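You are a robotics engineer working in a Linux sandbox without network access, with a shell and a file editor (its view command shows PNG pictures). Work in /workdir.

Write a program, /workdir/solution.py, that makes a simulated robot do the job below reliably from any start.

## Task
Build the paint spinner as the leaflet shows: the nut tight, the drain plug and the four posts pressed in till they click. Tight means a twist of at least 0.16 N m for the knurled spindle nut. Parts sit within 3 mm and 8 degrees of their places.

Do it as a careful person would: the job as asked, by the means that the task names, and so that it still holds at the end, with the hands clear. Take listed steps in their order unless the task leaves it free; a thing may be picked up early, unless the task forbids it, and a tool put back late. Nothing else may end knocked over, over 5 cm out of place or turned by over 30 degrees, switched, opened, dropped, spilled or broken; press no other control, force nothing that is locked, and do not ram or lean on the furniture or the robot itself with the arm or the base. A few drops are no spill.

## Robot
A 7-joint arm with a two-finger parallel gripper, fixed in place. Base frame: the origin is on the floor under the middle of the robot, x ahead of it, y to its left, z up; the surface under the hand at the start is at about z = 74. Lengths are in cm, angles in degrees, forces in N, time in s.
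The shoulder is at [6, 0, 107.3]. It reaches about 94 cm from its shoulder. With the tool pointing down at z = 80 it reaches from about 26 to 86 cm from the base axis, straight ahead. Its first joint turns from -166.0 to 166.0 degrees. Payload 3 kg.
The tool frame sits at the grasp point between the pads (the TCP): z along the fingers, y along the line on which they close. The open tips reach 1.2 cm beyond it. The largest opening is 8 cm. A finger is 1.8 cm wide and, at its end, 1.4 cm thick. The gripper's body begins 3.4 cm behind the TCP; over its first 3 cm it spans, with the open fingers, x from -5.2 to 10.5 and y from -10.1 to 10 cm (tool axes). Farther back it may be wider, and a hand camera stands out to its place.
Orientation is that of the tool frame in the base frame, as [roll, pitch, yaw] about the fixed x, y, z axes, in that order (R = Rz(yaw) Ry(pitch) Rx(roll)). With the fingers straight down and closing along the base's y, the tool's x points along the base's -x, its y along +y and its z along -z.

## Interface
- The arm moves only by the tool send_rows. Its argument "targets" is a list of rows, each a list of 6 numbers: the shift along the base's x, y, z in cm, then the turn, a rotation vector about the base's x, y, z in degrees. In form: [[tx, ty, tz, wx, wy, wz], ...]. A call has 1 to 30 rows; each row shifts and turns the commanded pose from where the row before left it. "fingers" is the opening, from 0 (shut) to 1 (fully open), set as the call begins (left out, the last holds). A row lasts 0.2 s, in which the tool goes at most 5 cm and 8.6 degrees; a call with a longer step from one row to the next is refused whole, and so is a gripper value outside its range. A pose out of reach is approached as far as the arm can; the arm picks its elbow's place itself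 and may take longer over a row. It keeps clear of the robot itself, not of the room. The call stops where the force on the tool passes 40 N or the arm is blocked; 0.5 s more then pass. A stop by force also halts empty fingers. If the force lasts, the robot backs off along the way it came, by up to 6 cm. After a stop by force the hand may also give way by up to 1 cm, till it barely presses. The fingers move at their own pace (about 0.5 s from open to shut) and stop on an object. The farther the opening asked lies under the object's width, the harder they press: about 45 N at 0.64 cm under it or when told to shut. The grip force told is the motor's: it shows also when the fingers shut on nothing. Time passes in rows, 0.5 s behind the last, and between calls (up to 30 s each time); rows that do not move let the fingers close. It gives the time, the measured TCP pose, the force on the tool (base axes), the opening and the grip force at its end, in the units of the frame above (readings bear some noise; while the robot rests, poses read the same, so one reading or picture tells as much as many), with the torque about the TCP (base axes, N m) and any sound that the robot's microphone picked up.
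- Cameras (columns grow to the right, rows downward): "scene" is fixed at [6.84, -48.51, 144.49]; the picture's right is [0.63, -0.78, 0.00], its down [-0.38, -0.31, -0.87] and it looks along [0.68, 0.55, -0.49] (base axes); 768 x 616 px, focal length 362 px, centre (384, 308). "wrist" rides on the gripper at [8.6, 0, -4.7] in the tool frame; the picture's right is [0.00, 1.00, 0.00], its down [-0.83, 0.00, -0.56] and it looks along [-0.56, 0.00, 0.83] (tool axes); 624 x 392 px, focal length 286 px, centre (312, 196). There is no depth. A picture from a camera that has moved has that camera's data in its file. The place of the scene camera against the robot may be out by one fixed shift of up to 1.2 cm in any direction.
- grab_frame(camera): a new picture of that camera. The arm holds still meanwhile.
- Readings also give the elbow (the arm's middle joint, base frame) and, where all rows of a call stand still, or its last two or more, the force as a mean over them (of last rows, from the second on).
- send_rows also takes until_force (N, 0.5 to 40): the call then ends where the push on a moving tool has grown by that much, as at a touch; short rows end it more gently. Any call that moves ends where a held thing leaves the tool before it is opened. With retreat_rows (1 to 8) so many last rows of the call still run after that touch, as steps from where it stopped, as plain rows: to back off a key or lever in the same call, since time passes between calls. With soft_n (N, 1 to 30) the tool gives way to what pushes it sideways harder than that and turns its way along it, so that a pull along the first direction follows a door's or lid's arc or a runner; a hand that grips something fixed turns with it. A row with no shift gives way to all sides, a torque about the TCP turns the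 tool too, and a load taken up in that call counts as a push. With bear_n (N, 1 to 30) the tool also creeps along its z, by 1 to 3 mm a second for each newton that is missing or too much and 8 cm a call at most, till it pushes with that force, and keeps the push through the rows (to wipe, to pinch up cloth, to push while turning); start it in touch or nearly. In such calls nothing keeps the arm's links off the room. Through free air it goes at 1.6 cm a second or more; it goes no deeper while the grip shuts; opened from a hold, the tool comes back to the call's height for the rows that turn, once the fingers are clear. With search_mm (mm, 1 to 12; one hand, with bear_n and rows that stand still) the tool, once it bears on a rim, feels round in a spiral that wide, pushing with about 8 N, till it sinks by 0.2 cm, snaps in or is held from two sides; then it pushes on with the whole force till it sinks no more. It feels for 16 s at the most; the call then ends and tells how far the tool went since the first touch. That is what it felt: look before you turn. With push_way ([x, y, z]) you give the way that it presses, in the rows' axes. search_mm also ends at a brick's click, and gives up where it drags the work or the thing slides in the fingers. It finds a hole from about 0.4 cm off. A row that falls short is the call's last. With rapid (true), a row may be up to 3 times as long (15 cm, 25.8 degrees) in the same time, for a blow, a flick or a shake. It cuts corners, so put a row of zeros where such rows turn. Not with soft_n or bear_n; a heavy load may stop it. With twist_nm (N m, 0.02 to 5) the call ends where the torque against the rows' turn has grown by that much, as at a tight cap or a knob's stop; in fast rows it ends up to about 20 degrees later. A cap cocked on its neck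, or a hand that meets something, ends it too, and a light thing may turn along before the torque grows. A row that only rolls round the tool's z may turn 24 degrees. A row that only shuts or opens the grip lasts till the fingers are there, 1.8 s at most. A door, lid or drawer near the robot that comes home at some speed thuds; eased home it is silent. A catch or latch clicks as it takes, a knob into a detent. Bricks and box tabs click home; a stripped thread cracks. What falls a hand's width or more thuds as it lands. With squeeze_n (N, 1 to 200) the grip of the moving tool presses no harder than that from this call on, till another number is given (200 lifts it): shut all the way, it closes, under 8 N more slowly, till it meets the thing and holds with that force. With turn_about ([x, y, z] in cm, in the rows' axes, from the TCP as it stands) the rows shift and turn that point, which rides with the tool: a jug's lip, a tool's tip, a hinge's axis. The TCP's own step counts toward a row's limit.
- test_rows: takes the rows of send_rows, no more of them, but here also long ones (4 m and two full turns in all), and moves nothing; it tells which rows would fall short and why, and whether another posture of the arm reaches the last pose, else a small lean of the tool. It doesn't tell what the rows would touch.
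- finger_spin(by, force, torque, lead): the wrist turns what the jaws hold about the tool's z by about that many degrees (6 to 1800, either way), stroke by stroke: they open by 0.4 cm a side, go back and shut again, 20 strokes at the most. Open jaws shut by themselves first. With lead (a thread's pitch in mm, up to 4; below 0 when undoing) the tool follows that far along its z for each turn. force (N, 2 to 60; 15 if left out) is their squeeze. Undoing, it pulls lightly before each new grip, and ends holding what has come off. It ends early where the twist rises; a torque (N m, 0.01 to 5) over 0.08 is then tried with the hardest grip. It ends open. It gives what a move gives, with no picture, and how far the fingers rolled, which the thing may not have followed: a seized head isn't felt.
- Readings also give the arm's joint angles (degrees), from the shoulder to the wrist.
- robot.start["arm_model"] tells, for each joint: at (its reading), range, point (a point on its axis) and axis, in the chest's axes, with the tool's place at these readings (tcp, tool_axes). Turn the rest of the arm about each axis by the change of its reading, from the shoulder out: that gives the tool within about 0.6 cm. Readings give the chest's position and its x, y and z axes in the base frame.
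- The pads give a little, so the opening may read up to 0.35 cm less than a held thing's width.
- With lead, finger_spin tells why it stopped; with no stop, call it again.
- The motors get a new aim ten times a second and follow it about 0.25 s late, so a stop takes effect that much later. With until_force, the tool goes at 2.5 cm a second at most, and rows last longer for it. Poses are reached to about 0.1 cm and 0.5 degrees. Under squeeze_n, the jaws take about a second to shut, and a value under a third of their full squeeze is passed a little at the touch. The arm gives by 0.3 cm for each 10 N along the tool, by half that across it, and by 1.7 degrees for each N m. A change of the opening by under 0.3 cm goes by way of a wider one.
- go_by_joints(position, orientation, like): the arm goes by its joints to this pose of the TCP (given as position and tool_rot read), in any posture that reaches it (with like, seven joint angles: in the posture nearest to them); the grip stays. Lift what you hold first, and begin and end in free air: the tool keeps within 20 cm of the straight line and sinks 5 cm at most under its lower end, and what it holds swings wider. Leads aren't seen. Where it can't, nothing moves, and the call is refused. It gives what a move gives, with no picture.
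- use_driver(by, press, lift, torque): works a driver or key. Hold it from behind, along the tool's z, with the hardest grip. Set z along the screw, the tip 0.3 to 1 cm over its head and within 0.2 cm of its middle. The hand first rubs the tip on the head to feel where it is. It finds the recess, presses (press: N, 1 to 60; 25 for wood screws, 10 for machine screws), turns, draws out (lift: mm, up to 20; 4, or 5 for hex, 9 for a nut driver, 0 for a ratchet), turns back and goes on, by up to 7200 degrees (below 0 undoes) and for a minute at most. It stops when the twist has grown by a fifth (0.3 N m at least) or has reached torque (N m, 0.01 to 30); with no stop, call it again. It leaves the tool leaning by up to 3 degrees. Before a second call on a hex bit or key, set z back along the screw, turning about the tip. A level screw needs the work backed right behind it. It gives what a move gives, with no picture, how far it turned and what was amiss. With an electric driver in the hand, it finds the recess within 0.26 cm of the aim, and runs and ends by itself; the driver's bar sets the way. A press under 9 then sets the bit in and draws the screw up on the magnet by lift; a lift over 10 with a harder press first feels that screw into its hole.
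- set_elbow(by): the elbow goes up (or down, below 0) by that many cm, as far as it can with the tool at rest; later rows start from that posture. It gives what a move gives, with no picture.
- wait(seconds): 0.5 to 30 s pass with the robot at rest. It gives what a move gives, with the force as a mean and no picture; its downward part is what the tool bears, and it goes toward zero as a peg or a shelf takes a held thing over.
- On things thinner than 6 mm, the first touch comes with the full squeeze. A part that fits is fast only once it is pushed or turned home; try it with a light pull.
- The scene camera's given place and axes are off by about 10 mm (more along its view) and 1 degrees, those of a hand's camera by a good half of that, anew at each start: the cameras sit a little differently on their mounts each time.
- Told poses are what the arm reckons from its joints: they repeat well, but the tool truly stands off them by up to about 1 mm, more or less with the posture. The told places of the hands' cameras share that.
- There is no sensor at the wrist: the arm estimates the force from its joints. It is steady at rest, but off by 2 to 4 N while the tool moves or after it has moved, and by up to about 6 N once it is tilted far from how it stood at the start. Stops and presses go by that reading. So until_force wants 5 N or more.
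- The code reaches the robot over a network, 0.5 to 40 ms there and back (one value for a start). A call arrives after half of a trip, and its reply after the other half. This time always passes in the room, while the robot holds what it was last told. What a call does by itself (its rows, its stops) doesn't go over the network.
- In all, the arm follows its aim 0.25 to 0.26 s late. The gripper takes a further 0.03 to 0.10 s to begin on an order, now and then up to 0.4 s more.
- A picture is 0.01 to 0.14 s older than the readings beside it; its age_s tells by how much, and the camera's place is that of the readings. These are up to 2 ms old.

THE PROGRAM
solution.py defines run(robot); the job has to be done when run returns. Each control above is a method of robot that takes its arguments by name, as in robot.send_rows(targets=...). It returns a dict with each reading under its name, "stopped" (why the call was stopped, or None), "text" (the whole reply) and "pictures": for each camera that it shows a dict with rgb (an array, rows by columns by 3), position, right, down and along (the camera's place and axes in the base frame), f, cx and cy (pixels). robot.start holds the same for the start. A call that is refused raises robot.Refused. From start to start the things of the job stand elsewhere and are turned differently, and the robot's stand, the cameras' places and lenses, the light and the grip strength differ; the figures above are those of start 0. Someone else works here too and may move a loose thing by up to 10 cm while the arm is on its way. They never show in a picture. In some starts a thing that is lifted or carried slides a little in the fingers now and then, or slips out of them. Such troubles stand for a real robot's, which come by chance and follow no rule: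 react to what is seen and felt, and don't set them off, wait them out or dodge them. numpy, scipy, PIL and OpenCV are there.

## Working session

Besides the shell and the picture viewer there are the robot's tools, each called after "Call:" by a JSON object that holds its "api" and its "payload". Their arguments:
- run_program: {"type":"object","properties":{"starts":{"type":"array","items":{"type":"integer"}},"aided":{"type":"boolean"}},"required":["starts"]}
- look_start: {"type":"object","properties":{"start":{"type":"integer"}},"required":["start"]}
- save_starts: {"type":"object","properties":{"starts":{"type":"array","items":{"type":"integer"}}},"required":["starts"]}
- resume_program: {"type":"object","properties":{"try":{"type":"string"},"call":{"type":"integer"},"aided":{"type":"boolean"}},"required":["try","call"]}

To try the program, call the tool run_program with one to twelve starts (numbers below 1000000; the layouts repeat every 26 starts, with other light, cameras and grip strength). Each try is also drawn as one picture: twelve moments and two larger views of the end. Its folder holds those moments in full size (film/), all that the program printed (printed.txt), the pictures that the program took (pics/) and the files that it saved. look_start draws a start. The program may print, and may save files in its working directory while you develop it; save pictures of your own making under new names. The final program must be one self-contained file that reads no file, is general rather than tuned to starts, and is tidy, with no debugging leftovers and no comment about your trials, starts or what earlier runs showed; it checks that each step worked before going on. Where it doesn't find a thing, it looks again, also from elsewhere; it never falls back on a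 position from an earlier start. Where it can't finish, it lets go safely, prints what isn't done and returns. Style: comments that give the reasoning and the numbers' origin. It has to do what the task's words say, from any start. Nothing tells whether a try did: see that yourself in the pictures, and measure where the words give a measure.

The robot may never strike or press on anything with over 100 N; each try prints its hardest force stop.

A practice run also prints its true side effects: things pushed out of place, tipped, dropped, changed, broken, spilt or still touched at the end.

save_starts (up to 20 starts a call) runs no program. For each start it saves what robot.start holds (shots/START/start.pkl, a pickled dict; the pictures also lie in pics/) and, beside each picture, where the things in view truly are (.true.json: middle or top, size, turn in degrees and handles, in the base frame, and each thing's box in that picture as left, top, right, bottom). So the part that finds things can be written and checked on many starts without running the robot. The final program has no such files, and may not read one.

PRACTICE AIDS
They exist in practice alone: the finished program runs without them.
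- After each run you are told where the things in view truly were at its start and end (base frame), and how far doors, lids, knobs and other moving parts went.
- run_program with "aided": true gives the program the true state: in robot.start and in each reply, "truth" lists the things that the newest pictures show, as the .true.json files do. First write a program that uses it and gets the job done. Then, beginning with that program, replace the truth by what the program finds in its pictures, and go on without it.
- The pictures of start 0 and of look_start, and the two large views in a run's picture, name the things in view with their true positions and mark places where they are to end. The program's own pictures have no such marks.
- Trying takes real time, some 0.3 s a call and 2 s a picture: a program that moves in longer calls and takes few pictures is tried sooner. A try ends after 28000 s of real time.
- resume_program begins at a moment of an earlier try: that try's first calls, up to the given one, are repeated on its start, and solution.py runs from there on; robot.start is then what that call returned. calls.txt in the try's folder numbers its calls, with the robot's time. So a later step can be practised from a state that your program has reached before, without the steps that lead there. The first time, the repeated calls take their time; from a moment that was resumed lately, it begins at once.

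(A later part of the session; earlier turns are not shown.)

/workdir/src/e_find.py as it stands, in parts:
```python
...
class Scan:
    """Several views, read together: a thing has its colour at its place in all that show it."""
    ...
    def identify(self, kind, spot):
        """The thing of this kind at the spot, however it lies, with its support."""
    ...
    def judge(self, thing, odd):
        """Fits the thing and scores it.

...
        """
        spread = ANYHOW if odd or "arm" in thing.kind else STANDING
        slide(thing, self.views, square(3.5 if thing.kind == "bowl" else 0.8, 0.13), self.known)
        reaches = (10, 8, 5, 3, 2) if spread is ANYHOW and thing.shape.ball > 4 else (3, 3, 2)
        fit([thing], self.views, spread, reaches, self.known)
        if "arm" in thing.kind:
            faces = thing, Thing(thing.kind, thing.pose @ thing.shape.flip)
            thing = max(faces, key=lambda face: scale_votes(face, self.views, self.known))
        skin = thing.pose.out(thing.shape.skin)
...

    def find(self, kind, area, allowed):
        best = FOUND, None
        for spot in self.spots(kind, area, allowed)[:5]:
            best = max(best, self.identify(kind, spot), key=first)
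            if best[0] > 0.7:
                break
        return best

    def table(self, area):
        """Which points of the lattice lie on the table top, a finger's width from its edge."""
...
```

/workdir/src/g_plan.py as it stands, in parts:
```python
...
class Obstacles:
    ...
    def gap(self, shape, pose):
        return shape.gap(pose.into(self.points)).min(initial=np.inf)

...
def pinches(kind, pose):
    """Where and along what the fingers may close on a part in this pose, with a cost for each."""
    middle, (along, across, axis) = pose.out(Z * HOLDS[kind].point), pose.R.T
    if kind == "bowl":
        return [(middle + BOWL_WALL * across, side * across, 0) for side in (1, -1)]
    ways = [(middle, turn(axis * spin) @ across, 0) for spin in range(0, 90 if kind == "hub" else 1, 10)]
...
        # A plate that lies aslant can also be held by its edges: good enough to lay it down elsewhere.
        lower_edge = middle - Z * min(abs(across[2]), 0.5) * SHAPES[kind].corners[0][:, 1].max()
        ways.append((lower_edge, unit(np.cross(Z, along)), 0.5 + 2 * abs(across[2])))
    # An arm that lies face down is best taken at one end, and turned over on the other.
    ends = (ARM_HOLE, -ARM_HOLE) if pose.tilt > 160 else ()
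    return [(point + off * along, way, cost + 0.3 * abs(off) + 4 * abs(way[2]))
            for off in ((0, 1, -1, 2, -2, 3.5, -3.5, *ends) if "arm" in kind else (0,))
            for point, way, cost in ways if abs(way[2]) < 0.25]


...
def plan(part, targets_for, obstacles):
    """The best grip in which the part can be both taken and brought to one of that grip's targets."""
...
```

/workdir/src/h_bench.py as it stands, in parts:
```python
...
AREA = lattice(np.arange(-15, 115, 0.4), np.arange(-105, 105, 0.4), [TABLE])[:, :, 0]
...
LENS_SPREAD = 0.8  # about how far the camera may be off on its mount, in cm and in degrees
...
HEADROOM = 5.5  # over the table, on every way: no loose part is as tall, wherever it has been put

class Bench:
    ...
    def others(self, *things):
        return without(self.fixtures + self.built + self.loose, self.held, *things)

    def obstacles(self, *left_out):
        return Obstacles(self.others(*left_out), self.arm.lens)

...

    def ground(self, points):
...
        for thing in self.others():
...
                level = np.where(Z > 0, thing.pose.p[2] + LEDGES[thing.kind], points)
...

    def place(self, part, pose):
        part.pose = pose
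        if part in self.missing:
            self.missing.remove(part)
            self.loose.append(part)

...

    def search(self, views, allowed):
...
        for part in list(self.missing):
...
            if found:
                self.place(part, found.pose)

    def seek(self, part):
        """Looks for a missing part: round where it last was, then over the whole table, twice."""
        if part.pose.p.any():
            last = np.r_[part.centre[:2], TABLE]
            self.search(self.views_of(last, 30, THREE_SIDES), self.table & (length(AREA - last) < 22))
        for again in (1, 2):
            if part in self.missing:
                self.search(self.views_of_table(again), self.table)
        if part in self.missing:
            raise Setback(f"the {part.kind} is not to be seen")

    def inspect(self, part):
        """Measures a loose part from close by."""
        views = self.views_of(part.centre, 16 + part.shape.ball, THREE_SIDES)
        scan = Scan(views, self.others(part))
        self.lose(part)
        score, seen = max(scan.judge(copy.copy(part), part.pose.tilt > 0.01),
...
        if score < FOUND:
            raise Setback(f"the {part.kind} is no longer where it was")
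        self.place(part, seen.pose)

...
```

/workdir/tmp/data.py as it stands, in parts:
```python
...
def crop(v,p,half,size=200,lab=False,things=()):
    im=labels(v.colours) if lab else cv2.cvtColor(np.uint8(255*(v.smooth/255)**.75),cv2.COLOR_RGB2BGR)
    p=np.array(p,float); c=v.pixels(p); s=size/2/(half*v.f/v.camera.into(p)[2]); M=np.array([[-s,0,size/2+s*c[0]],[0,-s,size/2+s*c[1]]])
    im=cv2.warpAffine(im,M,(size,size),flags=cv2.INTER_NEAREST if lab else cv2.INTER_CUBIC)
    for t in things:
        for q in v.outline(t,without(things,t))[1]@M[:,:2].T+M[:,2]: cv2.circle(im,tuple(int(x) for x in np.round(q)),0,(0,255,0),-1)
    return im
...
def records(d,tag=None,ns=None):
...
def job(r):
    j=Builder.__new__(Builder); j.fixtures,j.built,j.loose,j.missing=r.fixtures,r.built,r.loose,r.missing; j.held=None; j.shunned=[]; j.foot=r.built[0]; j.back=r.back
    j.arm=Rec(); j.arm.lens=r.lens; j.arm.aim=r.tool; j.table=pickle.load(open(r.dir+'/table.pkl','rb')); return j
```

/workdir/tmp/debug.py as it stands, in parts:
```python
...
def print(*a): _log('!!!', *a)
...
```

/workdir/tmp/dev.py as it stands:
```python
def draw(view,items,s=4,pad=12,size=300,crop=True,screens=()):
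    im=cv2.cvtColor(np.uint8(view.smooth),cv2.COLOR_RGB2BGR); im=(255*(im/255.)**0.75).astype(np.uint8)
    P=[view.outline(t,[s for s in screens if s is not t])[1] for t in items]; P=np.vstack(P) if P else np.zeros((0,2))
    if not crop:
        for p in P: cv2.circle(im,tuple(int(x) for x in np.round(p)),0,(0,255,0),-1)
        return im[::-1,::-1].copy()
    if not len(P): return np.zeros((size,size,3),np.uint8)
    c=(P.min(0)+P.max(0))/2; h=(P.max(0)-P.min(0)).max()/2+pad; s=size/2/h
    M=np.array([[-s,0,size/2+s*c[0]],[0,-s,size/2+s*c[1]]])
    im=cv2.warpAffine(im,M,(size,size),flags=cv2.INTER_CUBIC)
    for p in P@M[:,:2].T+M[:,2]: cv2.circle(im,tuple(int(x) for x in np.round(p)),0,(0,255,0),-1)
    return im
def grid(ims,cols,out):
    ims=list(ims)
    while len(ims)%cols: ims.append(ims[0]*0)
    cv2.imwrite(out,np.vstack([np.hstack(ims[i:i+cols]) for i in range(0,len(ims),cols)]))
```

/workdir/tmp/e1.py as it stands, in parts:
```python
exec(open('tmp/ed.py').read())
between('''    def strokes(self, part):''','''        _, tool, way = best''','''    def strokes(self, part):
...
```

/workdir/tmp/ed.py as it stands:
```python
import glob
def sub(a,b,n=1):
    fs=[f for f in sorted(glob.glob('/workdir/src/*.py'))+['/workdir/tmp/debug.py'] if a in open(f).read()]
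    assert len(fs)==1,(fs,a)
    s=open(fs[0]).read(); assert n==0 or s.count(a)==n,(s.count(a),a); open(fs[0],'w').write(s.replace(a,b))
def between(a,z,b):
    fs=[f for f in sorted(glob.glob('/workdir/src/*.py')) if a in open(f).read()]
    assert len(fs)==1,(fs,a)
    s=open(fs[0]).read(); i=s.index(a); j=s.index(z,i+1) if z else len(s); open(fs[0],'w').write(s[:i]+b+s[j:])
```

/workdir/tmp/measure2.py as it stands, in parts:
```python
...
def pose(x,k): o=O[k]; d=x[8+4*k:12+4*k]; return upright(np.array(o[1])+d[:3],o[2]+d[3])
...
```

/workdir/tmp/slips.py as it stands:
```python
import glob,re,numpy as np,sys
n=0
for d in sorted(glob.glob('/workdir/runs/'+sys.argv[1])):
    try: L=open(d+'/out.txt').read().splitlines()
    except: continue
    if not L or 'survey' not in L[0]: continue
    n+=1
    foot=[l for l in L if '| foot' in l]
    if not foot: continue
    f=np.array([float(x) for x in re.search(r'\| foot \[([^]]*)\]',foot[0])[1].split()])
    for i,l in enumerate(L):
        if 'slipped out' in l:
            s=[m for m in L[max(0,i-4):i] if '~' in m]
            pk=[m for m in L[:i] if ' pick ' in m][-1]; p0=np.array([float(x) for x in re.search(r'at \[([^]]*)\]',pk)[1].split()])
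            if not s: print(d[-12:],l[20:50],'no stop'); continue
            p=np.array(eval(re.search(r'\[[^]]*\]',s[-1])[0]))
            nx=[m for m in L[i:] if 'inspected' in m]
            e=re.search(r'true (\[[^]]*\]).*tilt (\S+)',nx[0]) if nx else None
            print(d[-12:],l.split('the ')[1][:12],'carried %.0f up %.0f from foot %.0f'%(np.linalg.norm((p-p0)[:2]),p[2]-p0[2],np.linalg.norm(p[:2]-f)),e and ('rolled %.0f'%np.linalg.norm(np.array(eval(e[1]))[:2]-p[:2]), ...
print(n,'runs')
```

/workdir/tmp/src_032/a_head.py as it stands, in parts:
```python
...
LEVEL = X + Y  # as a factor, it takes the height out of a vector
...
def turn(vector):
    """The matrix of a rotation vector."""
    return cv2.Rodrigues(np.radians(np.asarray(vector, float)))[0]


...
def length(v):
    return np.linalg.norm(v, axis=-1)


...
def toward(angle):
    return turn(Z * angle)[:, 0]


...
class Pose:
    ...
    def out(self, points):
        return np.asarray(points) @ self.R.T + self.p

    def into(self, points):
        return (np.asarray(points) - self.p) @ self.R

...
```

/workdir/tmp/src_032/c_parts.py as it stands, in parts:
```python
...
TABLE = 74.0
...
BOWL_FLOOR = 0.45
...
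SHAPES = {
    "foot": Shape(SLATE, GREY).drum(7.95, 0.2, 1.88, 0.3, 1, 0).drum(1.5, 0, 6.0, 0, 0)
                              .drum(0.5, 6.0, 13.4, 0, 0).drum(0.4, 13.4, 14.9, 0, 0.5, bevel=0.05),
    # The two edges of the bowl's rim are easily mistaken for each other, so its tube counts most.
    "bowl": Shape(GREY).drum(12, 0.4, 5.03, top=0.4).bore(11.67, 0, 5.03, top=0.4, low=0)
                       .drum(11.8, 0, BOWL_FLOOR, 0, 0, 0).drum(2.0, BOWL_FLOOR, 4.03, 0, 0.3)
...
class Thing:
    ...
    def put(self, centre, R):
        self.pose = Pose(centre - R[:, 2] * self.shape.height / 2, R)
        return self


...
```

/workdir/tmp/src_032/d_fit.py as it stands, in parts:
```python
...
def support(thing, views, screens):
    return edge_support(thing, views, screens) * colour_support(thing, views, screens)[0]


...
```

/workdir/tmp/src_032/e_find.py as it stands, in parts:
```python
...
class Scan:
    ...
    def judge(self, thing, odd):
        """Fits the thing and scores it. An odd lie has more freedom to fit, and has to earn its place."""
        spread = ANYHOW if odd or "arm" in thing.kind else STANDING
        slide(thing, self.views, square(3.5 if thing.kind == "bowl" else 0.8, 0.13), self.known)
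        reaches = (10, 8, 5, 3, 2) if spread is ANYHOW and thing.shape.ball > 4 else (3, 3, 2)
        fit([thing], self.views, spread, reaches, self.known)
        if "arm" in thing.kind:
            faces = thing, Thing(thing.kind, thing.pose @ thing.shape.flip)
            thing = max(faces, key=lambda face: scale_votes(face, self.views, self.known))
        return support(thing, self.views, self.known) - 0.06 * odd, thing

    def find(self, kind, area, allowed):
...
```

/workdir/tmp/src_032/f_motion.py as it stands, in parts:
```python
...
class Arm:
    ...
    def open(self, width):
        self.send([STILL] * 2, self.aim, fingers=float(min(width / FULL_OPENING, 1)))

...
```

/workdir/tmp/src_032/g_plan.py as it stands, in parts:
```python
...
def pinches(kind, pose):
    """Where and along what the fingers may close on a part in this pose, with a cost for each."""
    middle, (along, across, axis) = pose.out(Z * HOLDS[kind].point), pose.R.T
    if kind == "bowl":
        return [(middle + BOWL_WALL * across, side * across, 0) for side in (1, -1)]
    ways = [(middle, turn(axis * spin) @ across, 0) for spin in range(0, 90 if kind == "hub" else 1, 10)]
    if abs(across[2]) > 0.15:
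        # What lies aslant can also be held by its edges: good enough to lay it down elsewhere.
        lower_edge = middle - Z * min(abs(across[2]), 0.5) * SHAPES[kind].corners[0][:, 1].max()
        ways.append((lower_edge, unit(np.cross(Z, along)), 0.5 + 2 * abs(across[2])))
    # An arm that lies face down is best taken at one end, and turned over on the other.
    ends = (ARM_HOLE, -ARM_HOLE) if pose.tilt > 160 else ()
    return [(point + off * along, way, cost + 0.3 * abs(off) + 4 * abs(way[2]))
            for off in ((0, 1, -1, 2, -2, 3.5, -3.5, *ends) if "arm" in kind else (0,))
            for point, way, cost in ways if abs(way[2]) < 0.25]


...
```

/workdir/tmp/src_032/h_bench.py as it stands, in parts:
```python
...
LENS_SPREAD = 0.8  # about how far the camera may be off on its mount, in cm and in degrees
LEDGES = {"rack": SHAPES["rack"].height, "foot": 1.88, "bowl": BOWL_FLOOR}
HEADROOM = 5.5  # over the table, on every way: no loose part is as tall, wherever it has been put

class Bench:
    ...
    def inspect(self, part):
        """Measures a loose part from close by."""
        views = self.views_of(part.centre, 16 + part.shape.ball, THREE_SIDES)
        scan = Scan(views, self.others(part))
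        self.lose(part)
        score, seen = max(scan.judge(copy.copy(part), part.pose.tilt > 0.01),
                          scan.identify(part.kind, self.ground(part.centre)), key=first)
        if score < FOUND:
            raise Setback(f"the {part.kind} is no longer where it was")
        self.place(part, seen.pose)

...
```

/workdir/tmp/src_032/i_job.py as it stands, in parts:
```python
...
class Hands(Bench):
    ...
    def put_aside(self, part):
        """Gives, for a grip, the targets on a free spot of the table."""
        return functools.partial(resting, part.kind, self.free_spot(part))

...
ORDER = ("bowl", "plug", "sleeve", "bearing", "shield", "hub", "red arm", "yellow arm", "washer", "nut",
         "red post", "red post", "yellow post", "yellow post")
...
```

```bash
cd /workdir && grep -E "^(38[0-9]|39[0-3]) " runs/032_start44/io.txt | cut -c1-260; echo; grep -E "^(17[0-9]|20[5-9]) " runs/032_start51/io.txt | cut -c1-260; echo;  grep -E "^(7[89]|8[01]|14[3-9]|15[0-2]) " runs/032_start26/io.txt | cut -c1-260
```

```text
380 send_r {'targets': ([0.0, 0.0, -6.2, 0.0, 0.0, 0.0], 13), 'until_force': 6} -> 634.9 [78.71, -24.89, 75.95] [179.8, 0.0, -159.9] F [-0.2, 0.5, 1.5] T [0.03, 0.0, 0.0] w 4.61 0.0 j [-18, 66, -1, 60, 2, 54, -40]  
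381 send_r {'targets': ([0.0, 0.0, -0.6, 0.0, 0.0, 0.0], 5), 'until_force': 6} -> 637.2 [78.65, -24.97, 75.29] [179.8, 0.0, -159.9] F [1.7, 0.8, 1.5] T [-0.04, 0.19, -0.13] w 4.61 0.1 j [-18, 67, -1, 60, 2, 54, -40]  
382 send_r {'targets': ([0.0, 0.0, -0.7, 0.0, 0.0, 0.0], 18), 'until_force': 5} -> 639.2 [78.7, -24.92, 75.25] [180.0, 0.0, -160.0] F [0.4, 0.5, 2.3] T [0.02, 0.03, -0.13] w 4.61 0.1 j [-18, 67, -2, 60, 2, 54, -40] stopped in row 7: the force on the tool chang
383 send_r {'targets': ([-0.02, 0.02, 0.03, 0.0, 0.0, 0.0], 1)} -> 639.9 [78.71, -24.93, 75.25] [179.9, 0.0, -160.0] F [0.7, -0.2, 1.9] T [0.08, 0.06, -0.14] w 4.61 0.0 j [-18, 67, -1, 60, 2, 54, -40]  
384 send_r {'targets': ([-0.03, 0.02, 0.03, 0.0, 0.0, 0.0], 1)} -> 640.6 [78.58, -24.85, 75.25] [179.9, 0.0, -160.0] F [0.3, -0.8, 1.9] T [0.15, 0.04, -0.18] w 4.61 0.1 j [-18, 66, -1, 60, 2, 53, -40]  
385 send_r {'targets': ([0.05, -0.02, 0.03, 0.0, 0.0, 0.0], 1)} -> 641.3 [78.64, -24.89, 75.29] [179.9, 0.0, -160.0] F [0.6, 0.8, 0.9] T [-0.08, 0.19, -0.01] w 4.61 0.0 j [-18, 67, -1, 60, 2, 54, -40]  
386 send_r {'targets': ([0.0, 0.0, 0.0, 0.0, 0.0, 0.0], 6), 'fingers': 0.0, 'squeeze_n': 6} -> 644.5 [78.65, -24.88, 75.32] [179.9, 0.0, -160.0] F [0.4, 0.5, 0.8] T [-0.07, 0.12, -0.02] w 2.69 5.5 j [-18, 67, -1, 60, 2, 54, -40]  
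387 send_r {'targets': ([0.0, 0.0, 0.0, 0.0, 0.0, 0.0], 6), 'fingers': 0.0, 'squeeze_n': 27} -> 646.2 [78.65, -24.88, 75.32] [179.9, 0.0, -160.0] F [0.4, 0.3, 0.9] T [-0.07, 0.11, -0.02] w 2.64 24.8 j [-18, 67, -1, 60, 2, 54, -40]  
388 send_r {'targets': ([0.0, 0.0, 2.0, 0.0, 0.0, 0.0], 7), 'until_force': 15} -> 648.1 [78.67, -24.9, 77.35] [179.9, 0.0, -160.0] F [-1.1, 0.7, 0.9] T [-0.08, -0.08, -0.17] w 2.64 24.6 j [-18, 64, -1, 62, 2, 54, -40]  
389 send_r {'targets': ([0.0, 0.0, 4.2, 0.0, 0.0, 0.0], 4)} -> 649.5 [78.66, -24.87, 81.51] [179.9, 0.0, -160.0] F [-0.4, 0.4, 0.8] T [-0.07, -0.1, -0.21] w 2.64 24.1 j [-18, 59, -2, 64, 2, 57, -40]  
390 send_r {'targets': ([-0.35, 16.69, 0.0, 0.0, 0.0, 0.0], 10)} -> 652.1 [78.27, -8.29, 81.59] [180.0, 0.0, -160.0] F [-0.3, -1.0, 1.2] T [0.28, -0.09, -0.1] w 2.64 24.4 j [-6, 50, 0, 81, 0, 49, -27]  
391 send_r {'targets': ([-3.94, 15.35, 7.0, 0.0, 0.0, -0.0], 12)} -> 655.0 [74.38, 7.11, 88.51] [179.9, 0.0, -160.0] F [1.1, -0.4, -0.2] T [0.02, 0.14, -0.16] w 2.64 24.6 j [5, 36, 1, 94, -1, 50, -14]  
392 send_r {'targets': ([-5.37, 10.82, 3.0, 0.0, 0.0, -0.0], 9)} -> 657.5 [69.16, 17.72, 91.45] [-179.9, 0.1, -159.9] F [0.6, 1.7, 0.7] T [-0.16, 0.13, -0.16] w 0.36 0.1 j [13, 29, 3, 102, -2, 49, -3] stopped in row 9: the held thing left the tool; the command
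393 send_r {'targets': ([0.0, 0.0, 1.21, 0.0, 0.0, 0.0], 1)} -> 658.3 [69.17, 17.71, 92.66] [-179.9, 0.1, -160.0] F [-0.3, 0.2, 1.4] T [-0.05, -0.06, -0.27] w 0.0 4.5 j [13, 28, 3, 102, -2, 50, -3]  

171 send_r {'targets': ([1.02, 1.94, -9.52, 18.4, 16.96, -4.81], 4), 'fingers': 1.0} -> 274.4 [27.98, 65.49, 85.74] [-180.0, 14.6, -50.0] F [0.5, -1.6, 1.7] T [0.11, -0.06, 0.07] w 8.0 0.0 j [59, 38, 12, 100, 9, 36, -69]  
172 go_by_ {} -> 276.2 [28.0, 65.53, 85.66] [179.9, 14.9, -49.9] F [-2.7, 0.2, 0.3] T [-0.07, -0.35, -0.05] w 8.0 0.0 j [67, 37, 3, 100, 18, 37, -75]  
173 send_r {'targets': ([0.0, 0.0, -3.17, 0.0, 0.0, -0.0], 2)} -> 277.1 [28.1, 65.53, 82.5] [179.9, 14.9, -49.9] F [-1.6, -0.1, 1.8] T [-0.06, -0.24, -0.03] w 8.0 0.1 j [66, 41, 4, 99, 19, 35, -76]  
175 send_r {'targets': ([0.0, 0.0, 0.0, 0.0, 0.0, 0.0], 2), 'fingers': 0.6827136503950259} -> 279.2 [28.09, 65.5, 82.47] [179.9, 14.9, -50.0] F [-2.7, -0.7, 1.4] T [0.0, -0.41, -0.04] w 5.45 0.0 j [66, 41, 4, 99, 19, 34, -76]  
176 send_r {'targets': ([0.0, 0.0, -6.4, 0.0, 0.0, 0.0], 13), 'until_force': 6} -> 282.3 [28.08, 65.47, 76.09] [179.9, 14.9, -49.9] F [-1.5, 0.7, 1.9] T [-0.03, -0.33, 0.02] w 5.45 0.5 j [66, 48, 4, 96, 20, 30, -78]  
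177 send_r {'targets': ([0.0, 0.0, -0.6, 0.0, 0.0, 0.0], 5), 'until_force': 6} -> 284.1 [28.13, 65.55, 76.0] [-179.4, 15.1, -49.9] F [-0.5, 0.5, 2.3] T [-0.02, -0.22, 0.07] w 5.45 0.2 j [66, 49, 5, 96, 20, 29, -78] stopped in row 5: the force on the tool chang
178 send_r {'targets': ([0.0, 0.0, 5.5, 0.0, 0.0, 0.0], 3)} -> 285.2 [28.03, 65.4, 81.4] [179.9, 15.1, -50.1] F [-3.2, 0.7, 1.1] T [-0.04, -0.46, -0.04] w 5.45 0.0 j [66, 42, 4, 99, 19, 33, -76]  
179 send_r {'targets': ([10.8, -3.13, 12.24, -4.8, -31.72, 49.45], 11), 'fingers': 1.0} -> 287.9 [38.83, 62.34, 93.62] [-172.6, -13.1, 2.3] F [-2.2, 0.3, 0.2] T [-0.09, -0.23, 0.02] w 7.96 0.0 j [66, 30, -3, 101, -11, 37, -112]  
206 send_r {'targets': ([0.0, 0.0, 0.0, 0.0, 0.0, 0.0], 2), 'fingers': 0.6827136503950259} -> 325.8 [28.06, 65.44, 82.51] [-180.0, 14.9, -49.9] F [-1.3, -0.1, -0.8] T [0.04, -0.17, -0.03] w 5.45 0.0 j [60, 41, 11, 100, 11, 33, -71]  
207 send_r {'targets': ([0.0, 0.0, -6.4, 0.0, 0.0, 0.0], 13), 'until_force': 6} -> 329.2 [28.1, 65.46, 76.12] [-180.0, 14.9, -49.9] F [-1.3, -0.7, 2.2] T [0.01, -0.28, 0.04] w 5.45 0.2 j [60, 49, 11, 97, 11, 29, -73]  
208 send_r {'targets': ([0.0, 0.0, -0.6, 0.0, 0.0, 0.0], 5), 'until_force': 6} -> 330.7 [28.16, 65.61, 75.96] [-179.5, 15.0, -49.8] F [-0.2, 1.6, 6.2] T [0.06, -0.41, 0.02] w 5.47 1.3 j [60, 49, 11, 96, 11, 28, -73]  
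209 send_r {'targets': ([0.0, 0.0, 5.95, 0.0, 0.0, 0.0], 3)} -> 331.9 [28.0, 65.43, 81.47] [180.0, 14.8, -49.9] F [-1.0, -1.3, -1.4] T [0.03, -0.17, 0.01] w 5.45 0.0 j [60, 42, 11, 99, 11, 32, -71]  

78 send_r {'targets': ([-2.0, 3.46, 0.0, 0.0, 0.0, 0.0], 17), 'until_force': 35} -> 129.0 [72.31, 36.02, 88.44] [-179.8, 0.3, -151.2] F [3.1, -7.5, -3.4] T [-0.08, -0.28, -0.08] w 0.97 27.0 j [30, 49, -2, 72, 2, 59, -1]  
79 send_r {'targets': ([0.0, 0.0, -2.0, 0.0, 0.0, 0.0], 9), 'until_force': 35} -> 131.4 [72.45, 36.15, 88.06] [-179.8, 1.0, -151.1] F [-1.5, -9.9, 18.9] T [-0.11, -0.32, -0.02] w 0.97 26.5 j [30, 50, -2, 72, 2, 58, -1]  
80 send_r {'targets': ([0.0, 0.0, 0.0, 0.0, 0.0, 0.0], 2), 'fingers': 0.375} -> 133.3 [72.46, 36.15, 88.08] [-179.8, 1.1, -151.1] F [-0.9, 0.3, 0.4] T [0.02, -0.25, -0.07] w 2.97 0.0 j [30, 50, -2, 72, 2, 58, -1]  
81 send_r {'targets': ([0.0, 0.0, 4.0, 0.0, 0.0, 0.0], 2)} -> 134.3 [71.88, 36.46, 90.33] [179.8, 0.1, -151.1] F [-1.1, -0.9, -1.3] T [0.16, -0.14, -0.09] w 2.97 0.0 j [30, 48, -2, 72, 2, 61, -1]  
143 send_r {'targets': ([0.0, 0.0, 0.0, 0.0, 0.0, 0.0], 6), 'fingers': 0.0, 'squeeze_n': 27} -> 251.9 [72.3, 36.07, 86.43] [179.9, -0.2, -153.9] F [-0.3, -3.6, -0.6] T [0.24, -0.22, 0.03] w 0.99 25.3 j [30, 51, -2, 71, 2, 58, 2]  
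144 send_r {'targets': ([0.0, 0.0, 2.0, 0.0, 0.0, 0.0], 9), 'until_force': 35} -> 254.2 [72.22, 36.13, 87.99] [180.0, -0.1, -153.9] F [-1.3, -0.7, -15.1] T [0.07, -0.03, -0.03] w 0.97 25.6 j [30, 50, -2, 71, 2, 59, 2]  
145 send_r {'targets': ([1.73, -2.99, 0.0, 0.0, 0.0, 0.0], 14), 'until_force': 35} -> 257.5 [73.8, 33.67, 88.5] [179.6, 0.1, -153.8] F [-2.9, 5.5, -6.6] T [0.26, 0.11, -0.01] w 0.97 25.1 j [28, 50, -2, 70, 2, 60, -1]  
146 send_r {'targets': ([0.0, 0.0, -2.0, 0.0, 0.0, 0.0], 9), 'until_force': 35} -> 260.1 [74.05, 33.72, 88.07] [179.7, 0.7, -153.9] F [-9.8, -3.4, -4.8] T [0.05, -0.12, 0.06] w 0.97 25.0 j [28, 50, -2, 70, 2, 59, -1] stopped in row 9: the force on the tool pas
147 send_r {'targets': ([0.0, 0.0, 0.0, 0.0, 0.0, 0.0], 2), 'fingers': 0.375} -> 261.6 [74.06, 33.73, 88.11] [179.7, 0.8, -153.9] F [-1.1, -1.3, -0.5] T [0.25, -0.05, 0.08] w 2.97 0.0 j [28, 50, -2, 70, 2, 59, -1]  
148 send_r {'targets': ([0.0, 0.0, 4.0, 0.0, 0.0, 0.0], 2)} -> 262.6 [74.1, 33.72, 92.06] [179.7, 0.8, -153.9] F [0.1, -1.1, -0.6] T [-0.02, 0.12, 0.06] w 2.97 0.1 j [28, 48, -2, 69, 2, 63, -1]  
149 send_r {'targets': ([-1.87, 3.91, 1.93, -4.9, -5.88, -63.98], 10), 'fingers': 1.0} -> 265.1 [72.21, 37.65, 93.93] [-177.0, 6.5, 142.1] F [-0.3, -1.3, 0.3] T [-0.13, 0.0, 0.08] w 7.96 0.2 j [41, 49, -15, 65, 5, 67, 67]  
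150 go_by_ {} -> 266.3 [72.23, 37.59, 93.98] [-176.7, 6.2, 142.4] F [1.0, -1.3, 0.0] T [-0.05, 0.1, 0.04] w 7.96 0.1 j [32, 48, -1, 65, -7, 68, 72]  
151 send_r {'targets': ([-0.81, 1.54, 1.62, -0.97, -4.68, -25.36], 4), 'fingers': 1.0} -> 267.6 [71.37, 39.11, 95.62] [179.8, 10.0, 116.1] F [1.2, -2.1, -0.4] T [0.21, 0.18, -0.07] w 7.96 0.0 j [37, 48, -6, 64, -6, 70, 99]  
```

```bash
cd /workdir && cp -r src tmp/src_032
cat > tmp/e9.py <<'EOF'
exec(open('tmp/ed.py').read())
sub('''        return support(thing, self.views, self.known) - 0.06 * odd, thing
''','''        skin = thing.pose.out(thing.shape.skin)
        sunk = max([TABLE - thing.lowest] + [-other.shape.gap(other.pose.into(skin)).min() for other in self.known])
        return support(thing, self.views, self.known) - odd * (0.06 + np.clip(sunk - 0.2, 0, 0.25)), thing
''')
sub('''        """Fits the thing and scores it. An odd lie has more freedom to fit, and has to earn its place."""
''','''        """Fits the thing and scores it.

        An odd lie has more freedom to fit, so it counts for less; the more so if it ends inside something.
        """
''')
sub('''    if abs(across[2]) > 0.15:
        # What lies aslant''','''    if SHAPES[kind].height < 1 and abs(across[2]) > 0.15 and abs(along[2]) < 0.25:
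        # A plate that lies aslant''')
sub('''LEDGES = {"rack": SHAPES["rack"].height, "foot": 1.88, "bowl": BOWL_FLOOR}
''','''# The heights of the faces that a fallen part may come to lie on.
LEDGES = {"foot": 1.88, "bowl": BOWL_FLOOR, **{kind: SHAPES[kind].height for kind in ("rack", "red arm", "yellow arm")}}
''')
between('    def ground(self, points):','    def place(self, part, pose):','''    def ground(self, points, *left_out):
        """The points, each set down on the first ledge below it, or else on the table."""
        lowered = np.where(Z > 0, TABLE, points)
        for thing in self.others(*left_out):
            if thing.kind in LEDGES and thing.pose.tilt < 3:
                level = np.where(Z > 0, thing.pose.p[2] + LEDGES[thing.kind], points)
                over = (thing.shape.gap(thing.pose.into(level - Z * 0.1)) < 0) & (level[..., 2] < points[..., 2])
                lowered = np.where(over[..., None], np.maximum(level, lowered), lowered)
        return lowered

''')
between('    def search(self, views, allowed):','    def seek(self, part):','''    def search(self, views, allowed):
        """Looks for the missing parts storey by storey: on the table, in the bowl, on the spinner's arms."""
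        storeys = [self.ground(AREA + Z * ceiling) for ceiling in (2, 6, 20)]
        fresh = np.diff([storey[..., 2] for storey in storeys], axis=0, prepend=0) > 0
        for part in list(self.missing):
            scan = Scan(views, self.others())
            finds = [scan.find(part.kind, storey, new) for storey, new in zip(storeys, fresh & allowed) if new.any()]
            found = max(finds, key=first, default=(0, None))[1]
            if found:
                self.place(part, found.pose)

''')
sub('scan.identify(part.kind, self.ground(part.centre)), key=first)','scan.identify(part.kind, self.ground(part.centre + Z * 0.3)), key=first)')
sub('''    def ground(self, points, *left_out):''','''    def ground(self, points):''')
sub('''        for thing in self.others(*left_out):
            if thing.kind in LEDGES''','''        for thing in self.others():
            if thing.kind in LEDGES''')
EOF
python tmp/e9.py && cat > tmp/t6.py <<'EOF'
exec(open('tmp/data.py').read())
rs=list(records('032_start48',tag='inspect',ns=range(260,280))); r=rs[-1]; j=job(r); part=[t for t in r.loose if t.kind=='shield'][0]
for q in rs: q.view.lens=r.lens
scan=Scan([q.view for q in rs],j.others(part))
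for s,t in (scan.judge(copy.copy(part),True),scan.identify('shield',j.ground(part.centre))): print(s,t.centre,t.pose.tilt)
rs=list(records('032_start44',tag='seek',ns=range(404,416))); r=rs[-1]; j=job(r); print([q.n for q in rs],[t.kind for t in j.missing])
for q in rs: q.view.lens=r.lens
t0=time.time(); j.search([q.view for q in rs[:3]],j.table&(length(AREA-[69,18,74])<22)); print(time.time()-t0,[t.kind for t in j.missing],j.loose[-1].kind,j.loose[-1].centre,j.loose[-1].pose.tilt)
cv2.imwrite('tmp/a.png',np.hstack([crop(q.view,[69,15,86.5],8,400) for q in rs[:3]]))
EOF
OMP_NUM_THREADS=1 python tmp/t6.py
```

```text
0.5597480822686833 [ 86.37 -32.71  74.09] 179.96261919962754
0.8064993461762152 [ 86.32 -32.69  74.65] 0.0
[407, 409, 411] ['washer']
1.0087642669677734 ['washer'] yellow post [ 64.26 -33.04  75.65] 0.0
```

View /workdir/tmp/a.png

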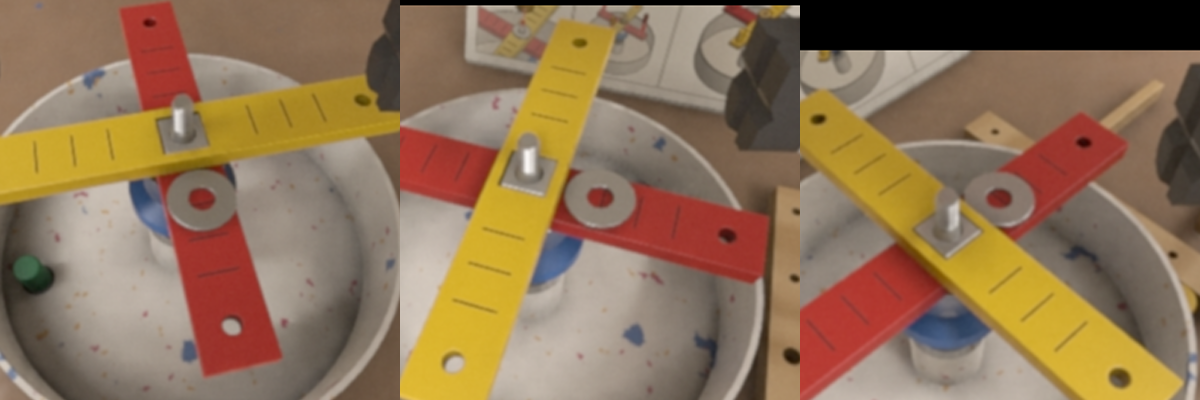

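```bash
cd /workdir && cat > tmp/t7.py <<'EOF'
exec(open('tmp/data.py').read())
R=list(records('032_start50',tag='confirm'))
def state(kind,k=0):
    n=ORDER.index(kind)+1+k
    return [r for r in R if len(r.built)==n][-1]
for kind,k,tilt in eval(sys.argv[1]):
    r=state(kind,k); j=job(r); part=[t for t in j.loose if t.kind==kind][0]; ob=j.obstacles(part); t0=time.time()
    keep=~((abs(ob.points[:,2]-76.45)<0.2)&(length((ob.points-j.foot.pose.p)*LEVEL)<11.5)); ob.points=ob.points[keep]; ob.tree=cKDTree(ob.points)
    print(kind,k,tilt)
    for rad in (5,7.5,11.5-part.shape.radius-(0.8 if tilt else 0)):
        row=[]
        for az in (180,160,135,90,45):
            part.put(j.foot.pose.p+toward(az)*rad,turn(Z*(az+50))@turn(Y*tilt)); part.pose.p[2]+=76.45-part.lowest
            how=plan(part,j.put_aside(part),ob); row.append('%4.1f'%how.cost)
        print('  r %.1f'%rad,*row,'%.0fs'%(time.time()-t0),flush=True)
EOF
(OMP_NUM_THREADS=1 python tmp/t7.py "[('plug',0,90),('sleeve',0,0),('bearing',0,0),('shield',0,0),('hub',0,0)]" > tmp/o1.txt &  OMP_NUM_THREADS=1 python tmp/t7.py "[('washer',0,0),('nut',0,0),('red post',0,90),('yellow post',1,90)]" > tmp/o2.txt; wait); cat tmp/o1.txt tmp/o2.txt
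```

```text
plug 0 90
  r 5.0  6.0  6.1  6.1  6.0  6.1 2s
  r 7.5  7.1  7.4  6.9  7.1  6.9 4s
  r 9.9  inf  inf  inf  inf  inf 5s
sleeve 0 0
  r 5.0  1.5  1.5  1.5  1.5  1.5 7s
  r 7.5  inf  1.5  1.5  1.5  1.5 13s
  r 10.4  inf  inf  3.8  inf  4.8 25s
bearing 0 0
  r 5.0  1.5  1.5  1.5  1.5  1.5 10s
  r 7.5  inf  1.5  1.5  1.5  1.5 18s
  r 10.0  inf  inf  2.9  inf  3.6 30s
shield 0 0
  r 5.0  1.5  1.5  1.5  1.5  1.5 11s
  r 7.5  inf  inf  1.7  2.4  1.6 17s
  r 8.8  inf  inf  1.8  4.1  2.6 24s
hub 0 0
  r 5.0  3.1  2.9  3.0  3.1  3.1 21s
  r 7.5  inf  2.1  2.0  2.2  2.1 36s
  r 9.6  inf  inf  1.4  inf  2.8 51s
washer 0 0
  r 5.0  inf  inf  inf  inf  inf 10s
  r 7.5  inf  inf  inf  inf  inf 16s
  r 10.1  inf  inf  inf  inf  inf 21s
nut 0 0
  r 5.0  inf  inf  inf  inf  inf 14s
  r 7.5  inf  inf  inf  inf  inf 29s
  r 10.1  inf  inf  inf  inf  inf 48s
red post 0 90
  r 5.0  inf  inf  inf  inf  inf 1s
  r 7.5  inf  inf  inf  inf  inf 2s
  r 10.0  inf  inf  inf  inf  inf 3s
yellow post 1 90
  r 5.0  inf  inf  inf  inf  inf 1s
  r 7.5  inf  inf  inf  inf  inf 2s
  r 10.0  inf  inf  inf  inf  inf 3s
```

```bash
cd /workdir && grep -E "^(37[1-9]|38[01]|39[5-9]|40[0-6]) " runs/032_start33/io.txt | cut -c1-230; cat > tmp/t6.py <<'EOF'
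exec(open('tmp/data.py').read())
rs=list(records('032_start33',tag='inspect',ns=range(355,400)))
print([(t.kind,t.centre,t.pose.axis) for t in rs[2].things if length(t.centre-[69.6,-13.7,75])<9])
ims=[crop(q.view,[69.6,-13.7,75],5,400) for q in rs[:6]]
cv2.imwrite('tmp/a.png',np.vstack([np.hstack(ims[:3]),np.hstack(ims[3:6])]))
EOF
OMP_NUM_THREADS=1 python tmp/t6.py
```

```text
372 send_r {'targets': ([-1.42, 1.5, -1.33, 3.35, -16.32, 66.19], 10), 'fingers': 1.0} -> 605.1 [68.43, -12.85, 83.34] [168.4, -0.1, 175.5] F [1.8, 0.3, 0.9] T [-0.06, 0.18, -0.13] w 7.99 0.1 j [-20, 35, 7, 105, 11, 42, -18]  
373 send_r {'targets': ([-1.45, 1.45, -1.48, -1.07, -18.75, 65.61], 10), 'fingers': 1.0} -> 608.4 [66.94, -11.38, 81.93] [178.1, 14.5, -117.0] F [0.4, 0.0, 1.1] T [-0.02, 0.17, -0.08] w 7.99 0.0 j [-35, 36, 23, 112, 3, 33, -82]  
374 go_by_ {} -> 609.7 [66.93, -11.37, 82.03] [177.9, 14.4, -117.0] F [0.5, -0.1, 1.1] T [0.06, 0.13, -0.05] w 7.99 0.0 j [-14, 33, 1, 112, 24, 36, -96]  
375 send_r {'targets': ([-0.15, 0.14, -0.15, -0.34, -2.01, 6.51], 1), 'fingers': 1.0} -> 610.4 [66.77, -11.29, 81.81] [-179.9, 14.8, -110.0] F [0.6, -0.8, 1.0] T [0.11, 0.12, -0.1] w 7.99 0.0 j [-15, 33, 3, 112, 23, 35, -102]  
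376 send_r {'targets': ([0.0, 0.0, -0.15, 0.0, 0.0, -0.0], 1)} -> 611.1 [66.79, -11.26, 81.7] [180.0, 14.9, -110.1] F [0.4, -0.4, 2.0] T [0.04, 0.1, -0.05] w 7.99 0.1 j [-15, 33, 3, 112, 24, 35, -102]  
377 send_r {'targets': ([0.0, 0.0, 0.0, 0.0, 0.0, 0.0], 2), 'fingers': 0.0} -> 614.5 [66.79, -11.27, 81.7] [180.0, 14.9, -110.1] F [0.1, -0.7, 1.8] T [0.06, 0.07, -0.09] w 0.0 0.1 j [-15, 33, 3, 112, 24, 35, -102]  
378 send_r {'targets': ([0.0, 0.0, -5.4, 0.0, 0.0, 0.0], 11), 'until_force': 6} -> 617.2 [66.83, -11.23, 76.31] [180.0, 14.9, -110.1] F [2.1, -0.3, 2.2] T [0.0, 0.34, -0.04] w 0.0 0.0 j [-16, 40, 4, 110, 24, 30, -104]  
379 send_r {'targets': ([0.0, 0.0, -0.6, 0.0, 0.0, 0.0], 5), 'until_force': 6} -> 618.7 [66.81, -11.22, 75.69] [180.0, 14.9, -110.1] F [1.2, -1.0, 2.0] T [-0.02, 0.19, -0.21] w 0.0 0.0 j [-16, 41, 4, 110, 24, 30, -104]  
380 send_r {'targets': ([5.64, -2.05, 0.0, 0.0, 0.0, 0.0], 21), 'until_force': 20} -> 623.4 [72.36, -13.26, 75.68] [180.0, 14.8, -110.1] F [2.0, -0.6, 1.4] T [0.19, 0.32, 0.07] w 0.0 0.0 j [-16, 48, 3, 95, 21, 37, -101]  
381 send_r {'targets': ([0.0, 0.0, 5.85, 0.0, 0.0, 0.0], 3)} -> 624.6 [72.34, -13.27, 81.52] [180.0, 14.8, -110.1] F [0.4, 0.1, 1.9] T [0.04, 0.07, -0.03] w 0.0 0.0 j [-16, 42, 2, 98, 20, 41, -99]  
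396 send_r {'targets': ([-0.01, 0.2, -0.94, -4.18, -5.14, 6.48], 2), 'fingers': 1.0} -> 644.4 [70.55, -13.46, 83.9] [-173.1, -9.9, -127.1] F [-0.4, -0.8, 1.1] T [0.01, 0.0, 0.02] w 7.97 0.0 j [-12, 36, 2, 103, -20, 41, -48]  
397 send_r {'targets': ([0.0, -0.0, -0.94, -0.0, 0.0, 0.0], 1)} -> 645.1 [70.54, -13.49, 82.88] [-173.2, -9.9, -127.1] F [0.0, 0.2, 1.4] T [-0.06, -0.01, -0.06] w 7.97 0.0 j [-12, 37, 2, 102, -20, 40, -48]  
399 send_r {'targets': ([0.0, 0.0, 0.0, 0.0, 0.0, 0.0], 2), 'fingers': 0.5749999999999996} -> 647.1 [70.54, -13.49, 82.89] [-173.2, -9.9, -127.1] F [-1.1, 0.0, 2.4] T [-0.04, -0.18, -0.02] w 4.56 0.0 j [-12, 37, 2, 102, -20, 40, -
400 send_r {'targets': ([0.0, 0.0, -6.4, 0.0, 0.0, 0.0], 13), 'until_force': 6} -> 650.2 [70.53, -13.46, 76.53] [-173.2, -9.9, -127.1] F [-0.8, 0.5, 0.5] T [-0.06, 0.0, -0.04] w 4.56 0.0 j [-11, 45, 1, 100, -22, 35, -46]  
401 send_r {'targets': ([0.0, 0.0, -0.6, 0.0, 0.0, 0.0], 5), 'until_force': 6} -> 651.7 [70.53, -13.48, 75.96] [-173.2, -9.9, -127.1] F [0.2, -0.2, 1.6] T [0.1, 0.16, -0.02] w 4.56 0.0 j [-11, 46, 1, 100, -22, 35, -46]  
402 send_r {'targets': ([0.0, 0.0, 0.0, 0.0, 0.0, 0.0], 6), 'fingers': 0.0, 'squeeze_n': 6} -> 654.9 [70.53, -13.48, 75.96] [-173.2, -9.9, -127.1] F [0.6, -0.1, 1.7] T [0.14, 0.18, -0.08] w 2.67 8.7 j [-11, 46, 1, 100, -22, 35, -4
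403 send_r {'targets': ([0.0, 0.0, 0.0, 0.0, 0.0, 0.0], 6), 'fingers': 0.0, 'squeeze_n': 27} -> 656.6 [70.53, -13.48, 75.96] [-173.2, -9.9, -127.1] F [1.1, 0.2, 1.9] T [0.07, 0.27, -0.08] w 2.63 22.8 j [-11, 46, 1, 100, -22, 35, -
404 send_r {'targets': ([0.0, 0.0, 2.0, 0.0, 0.0, 0.0], 7), 'until_force': 15} -> 658.5 [70.54, -13.47, 77.97] [-173.2, -9.9, -127.1] F [-0.2, 1.2, 1.1] T [-0.17, 0.05, -0.34] w 2.63 22.7 j [-11, 43, 1, 101, -22, 36, -46]  
405 send_r {'targets': ([0.0, 0.0, 3.61, 0.0, 0.0, 0.0], 4)} -> 660.0 [70.48, -13.43, 81.58] [-173.2, -9.9, -127.1] F [0.6, -0.2, 2.2] T [0.01, 0.06, -0.16] w 2.63 22.8 j [-12, 39, 2, 102, -21, 39, -48]  
406 send_r {'targets': ([2.48, 15.77, 0.0, 5.71, -16.14, -11.02], 10)} -> 662.5 [73.04, 2.2, 81.61] [-165.6, 5.0, -138.6] F [0.3, -1.4, 1.2] T [0.18, 0.15, -0.16] w 2.62 22.5 j [2, 38, 0, 108, -21, 22, -20]  
[('block', array([ 68.5 , -14.53,  74.6 ]), array([0., 0., 1.])), ('nut', array([68.21, -7.69, 74.7 ]), array([0., 0., 1.])), ('red post', array([ 76.99, -12.58,  76.05]), array([0., 0., 1.])), ('washer', array([ 69.65, -13.83,  75.02]), array([-0.02,  0.67,  0.74]))]
```

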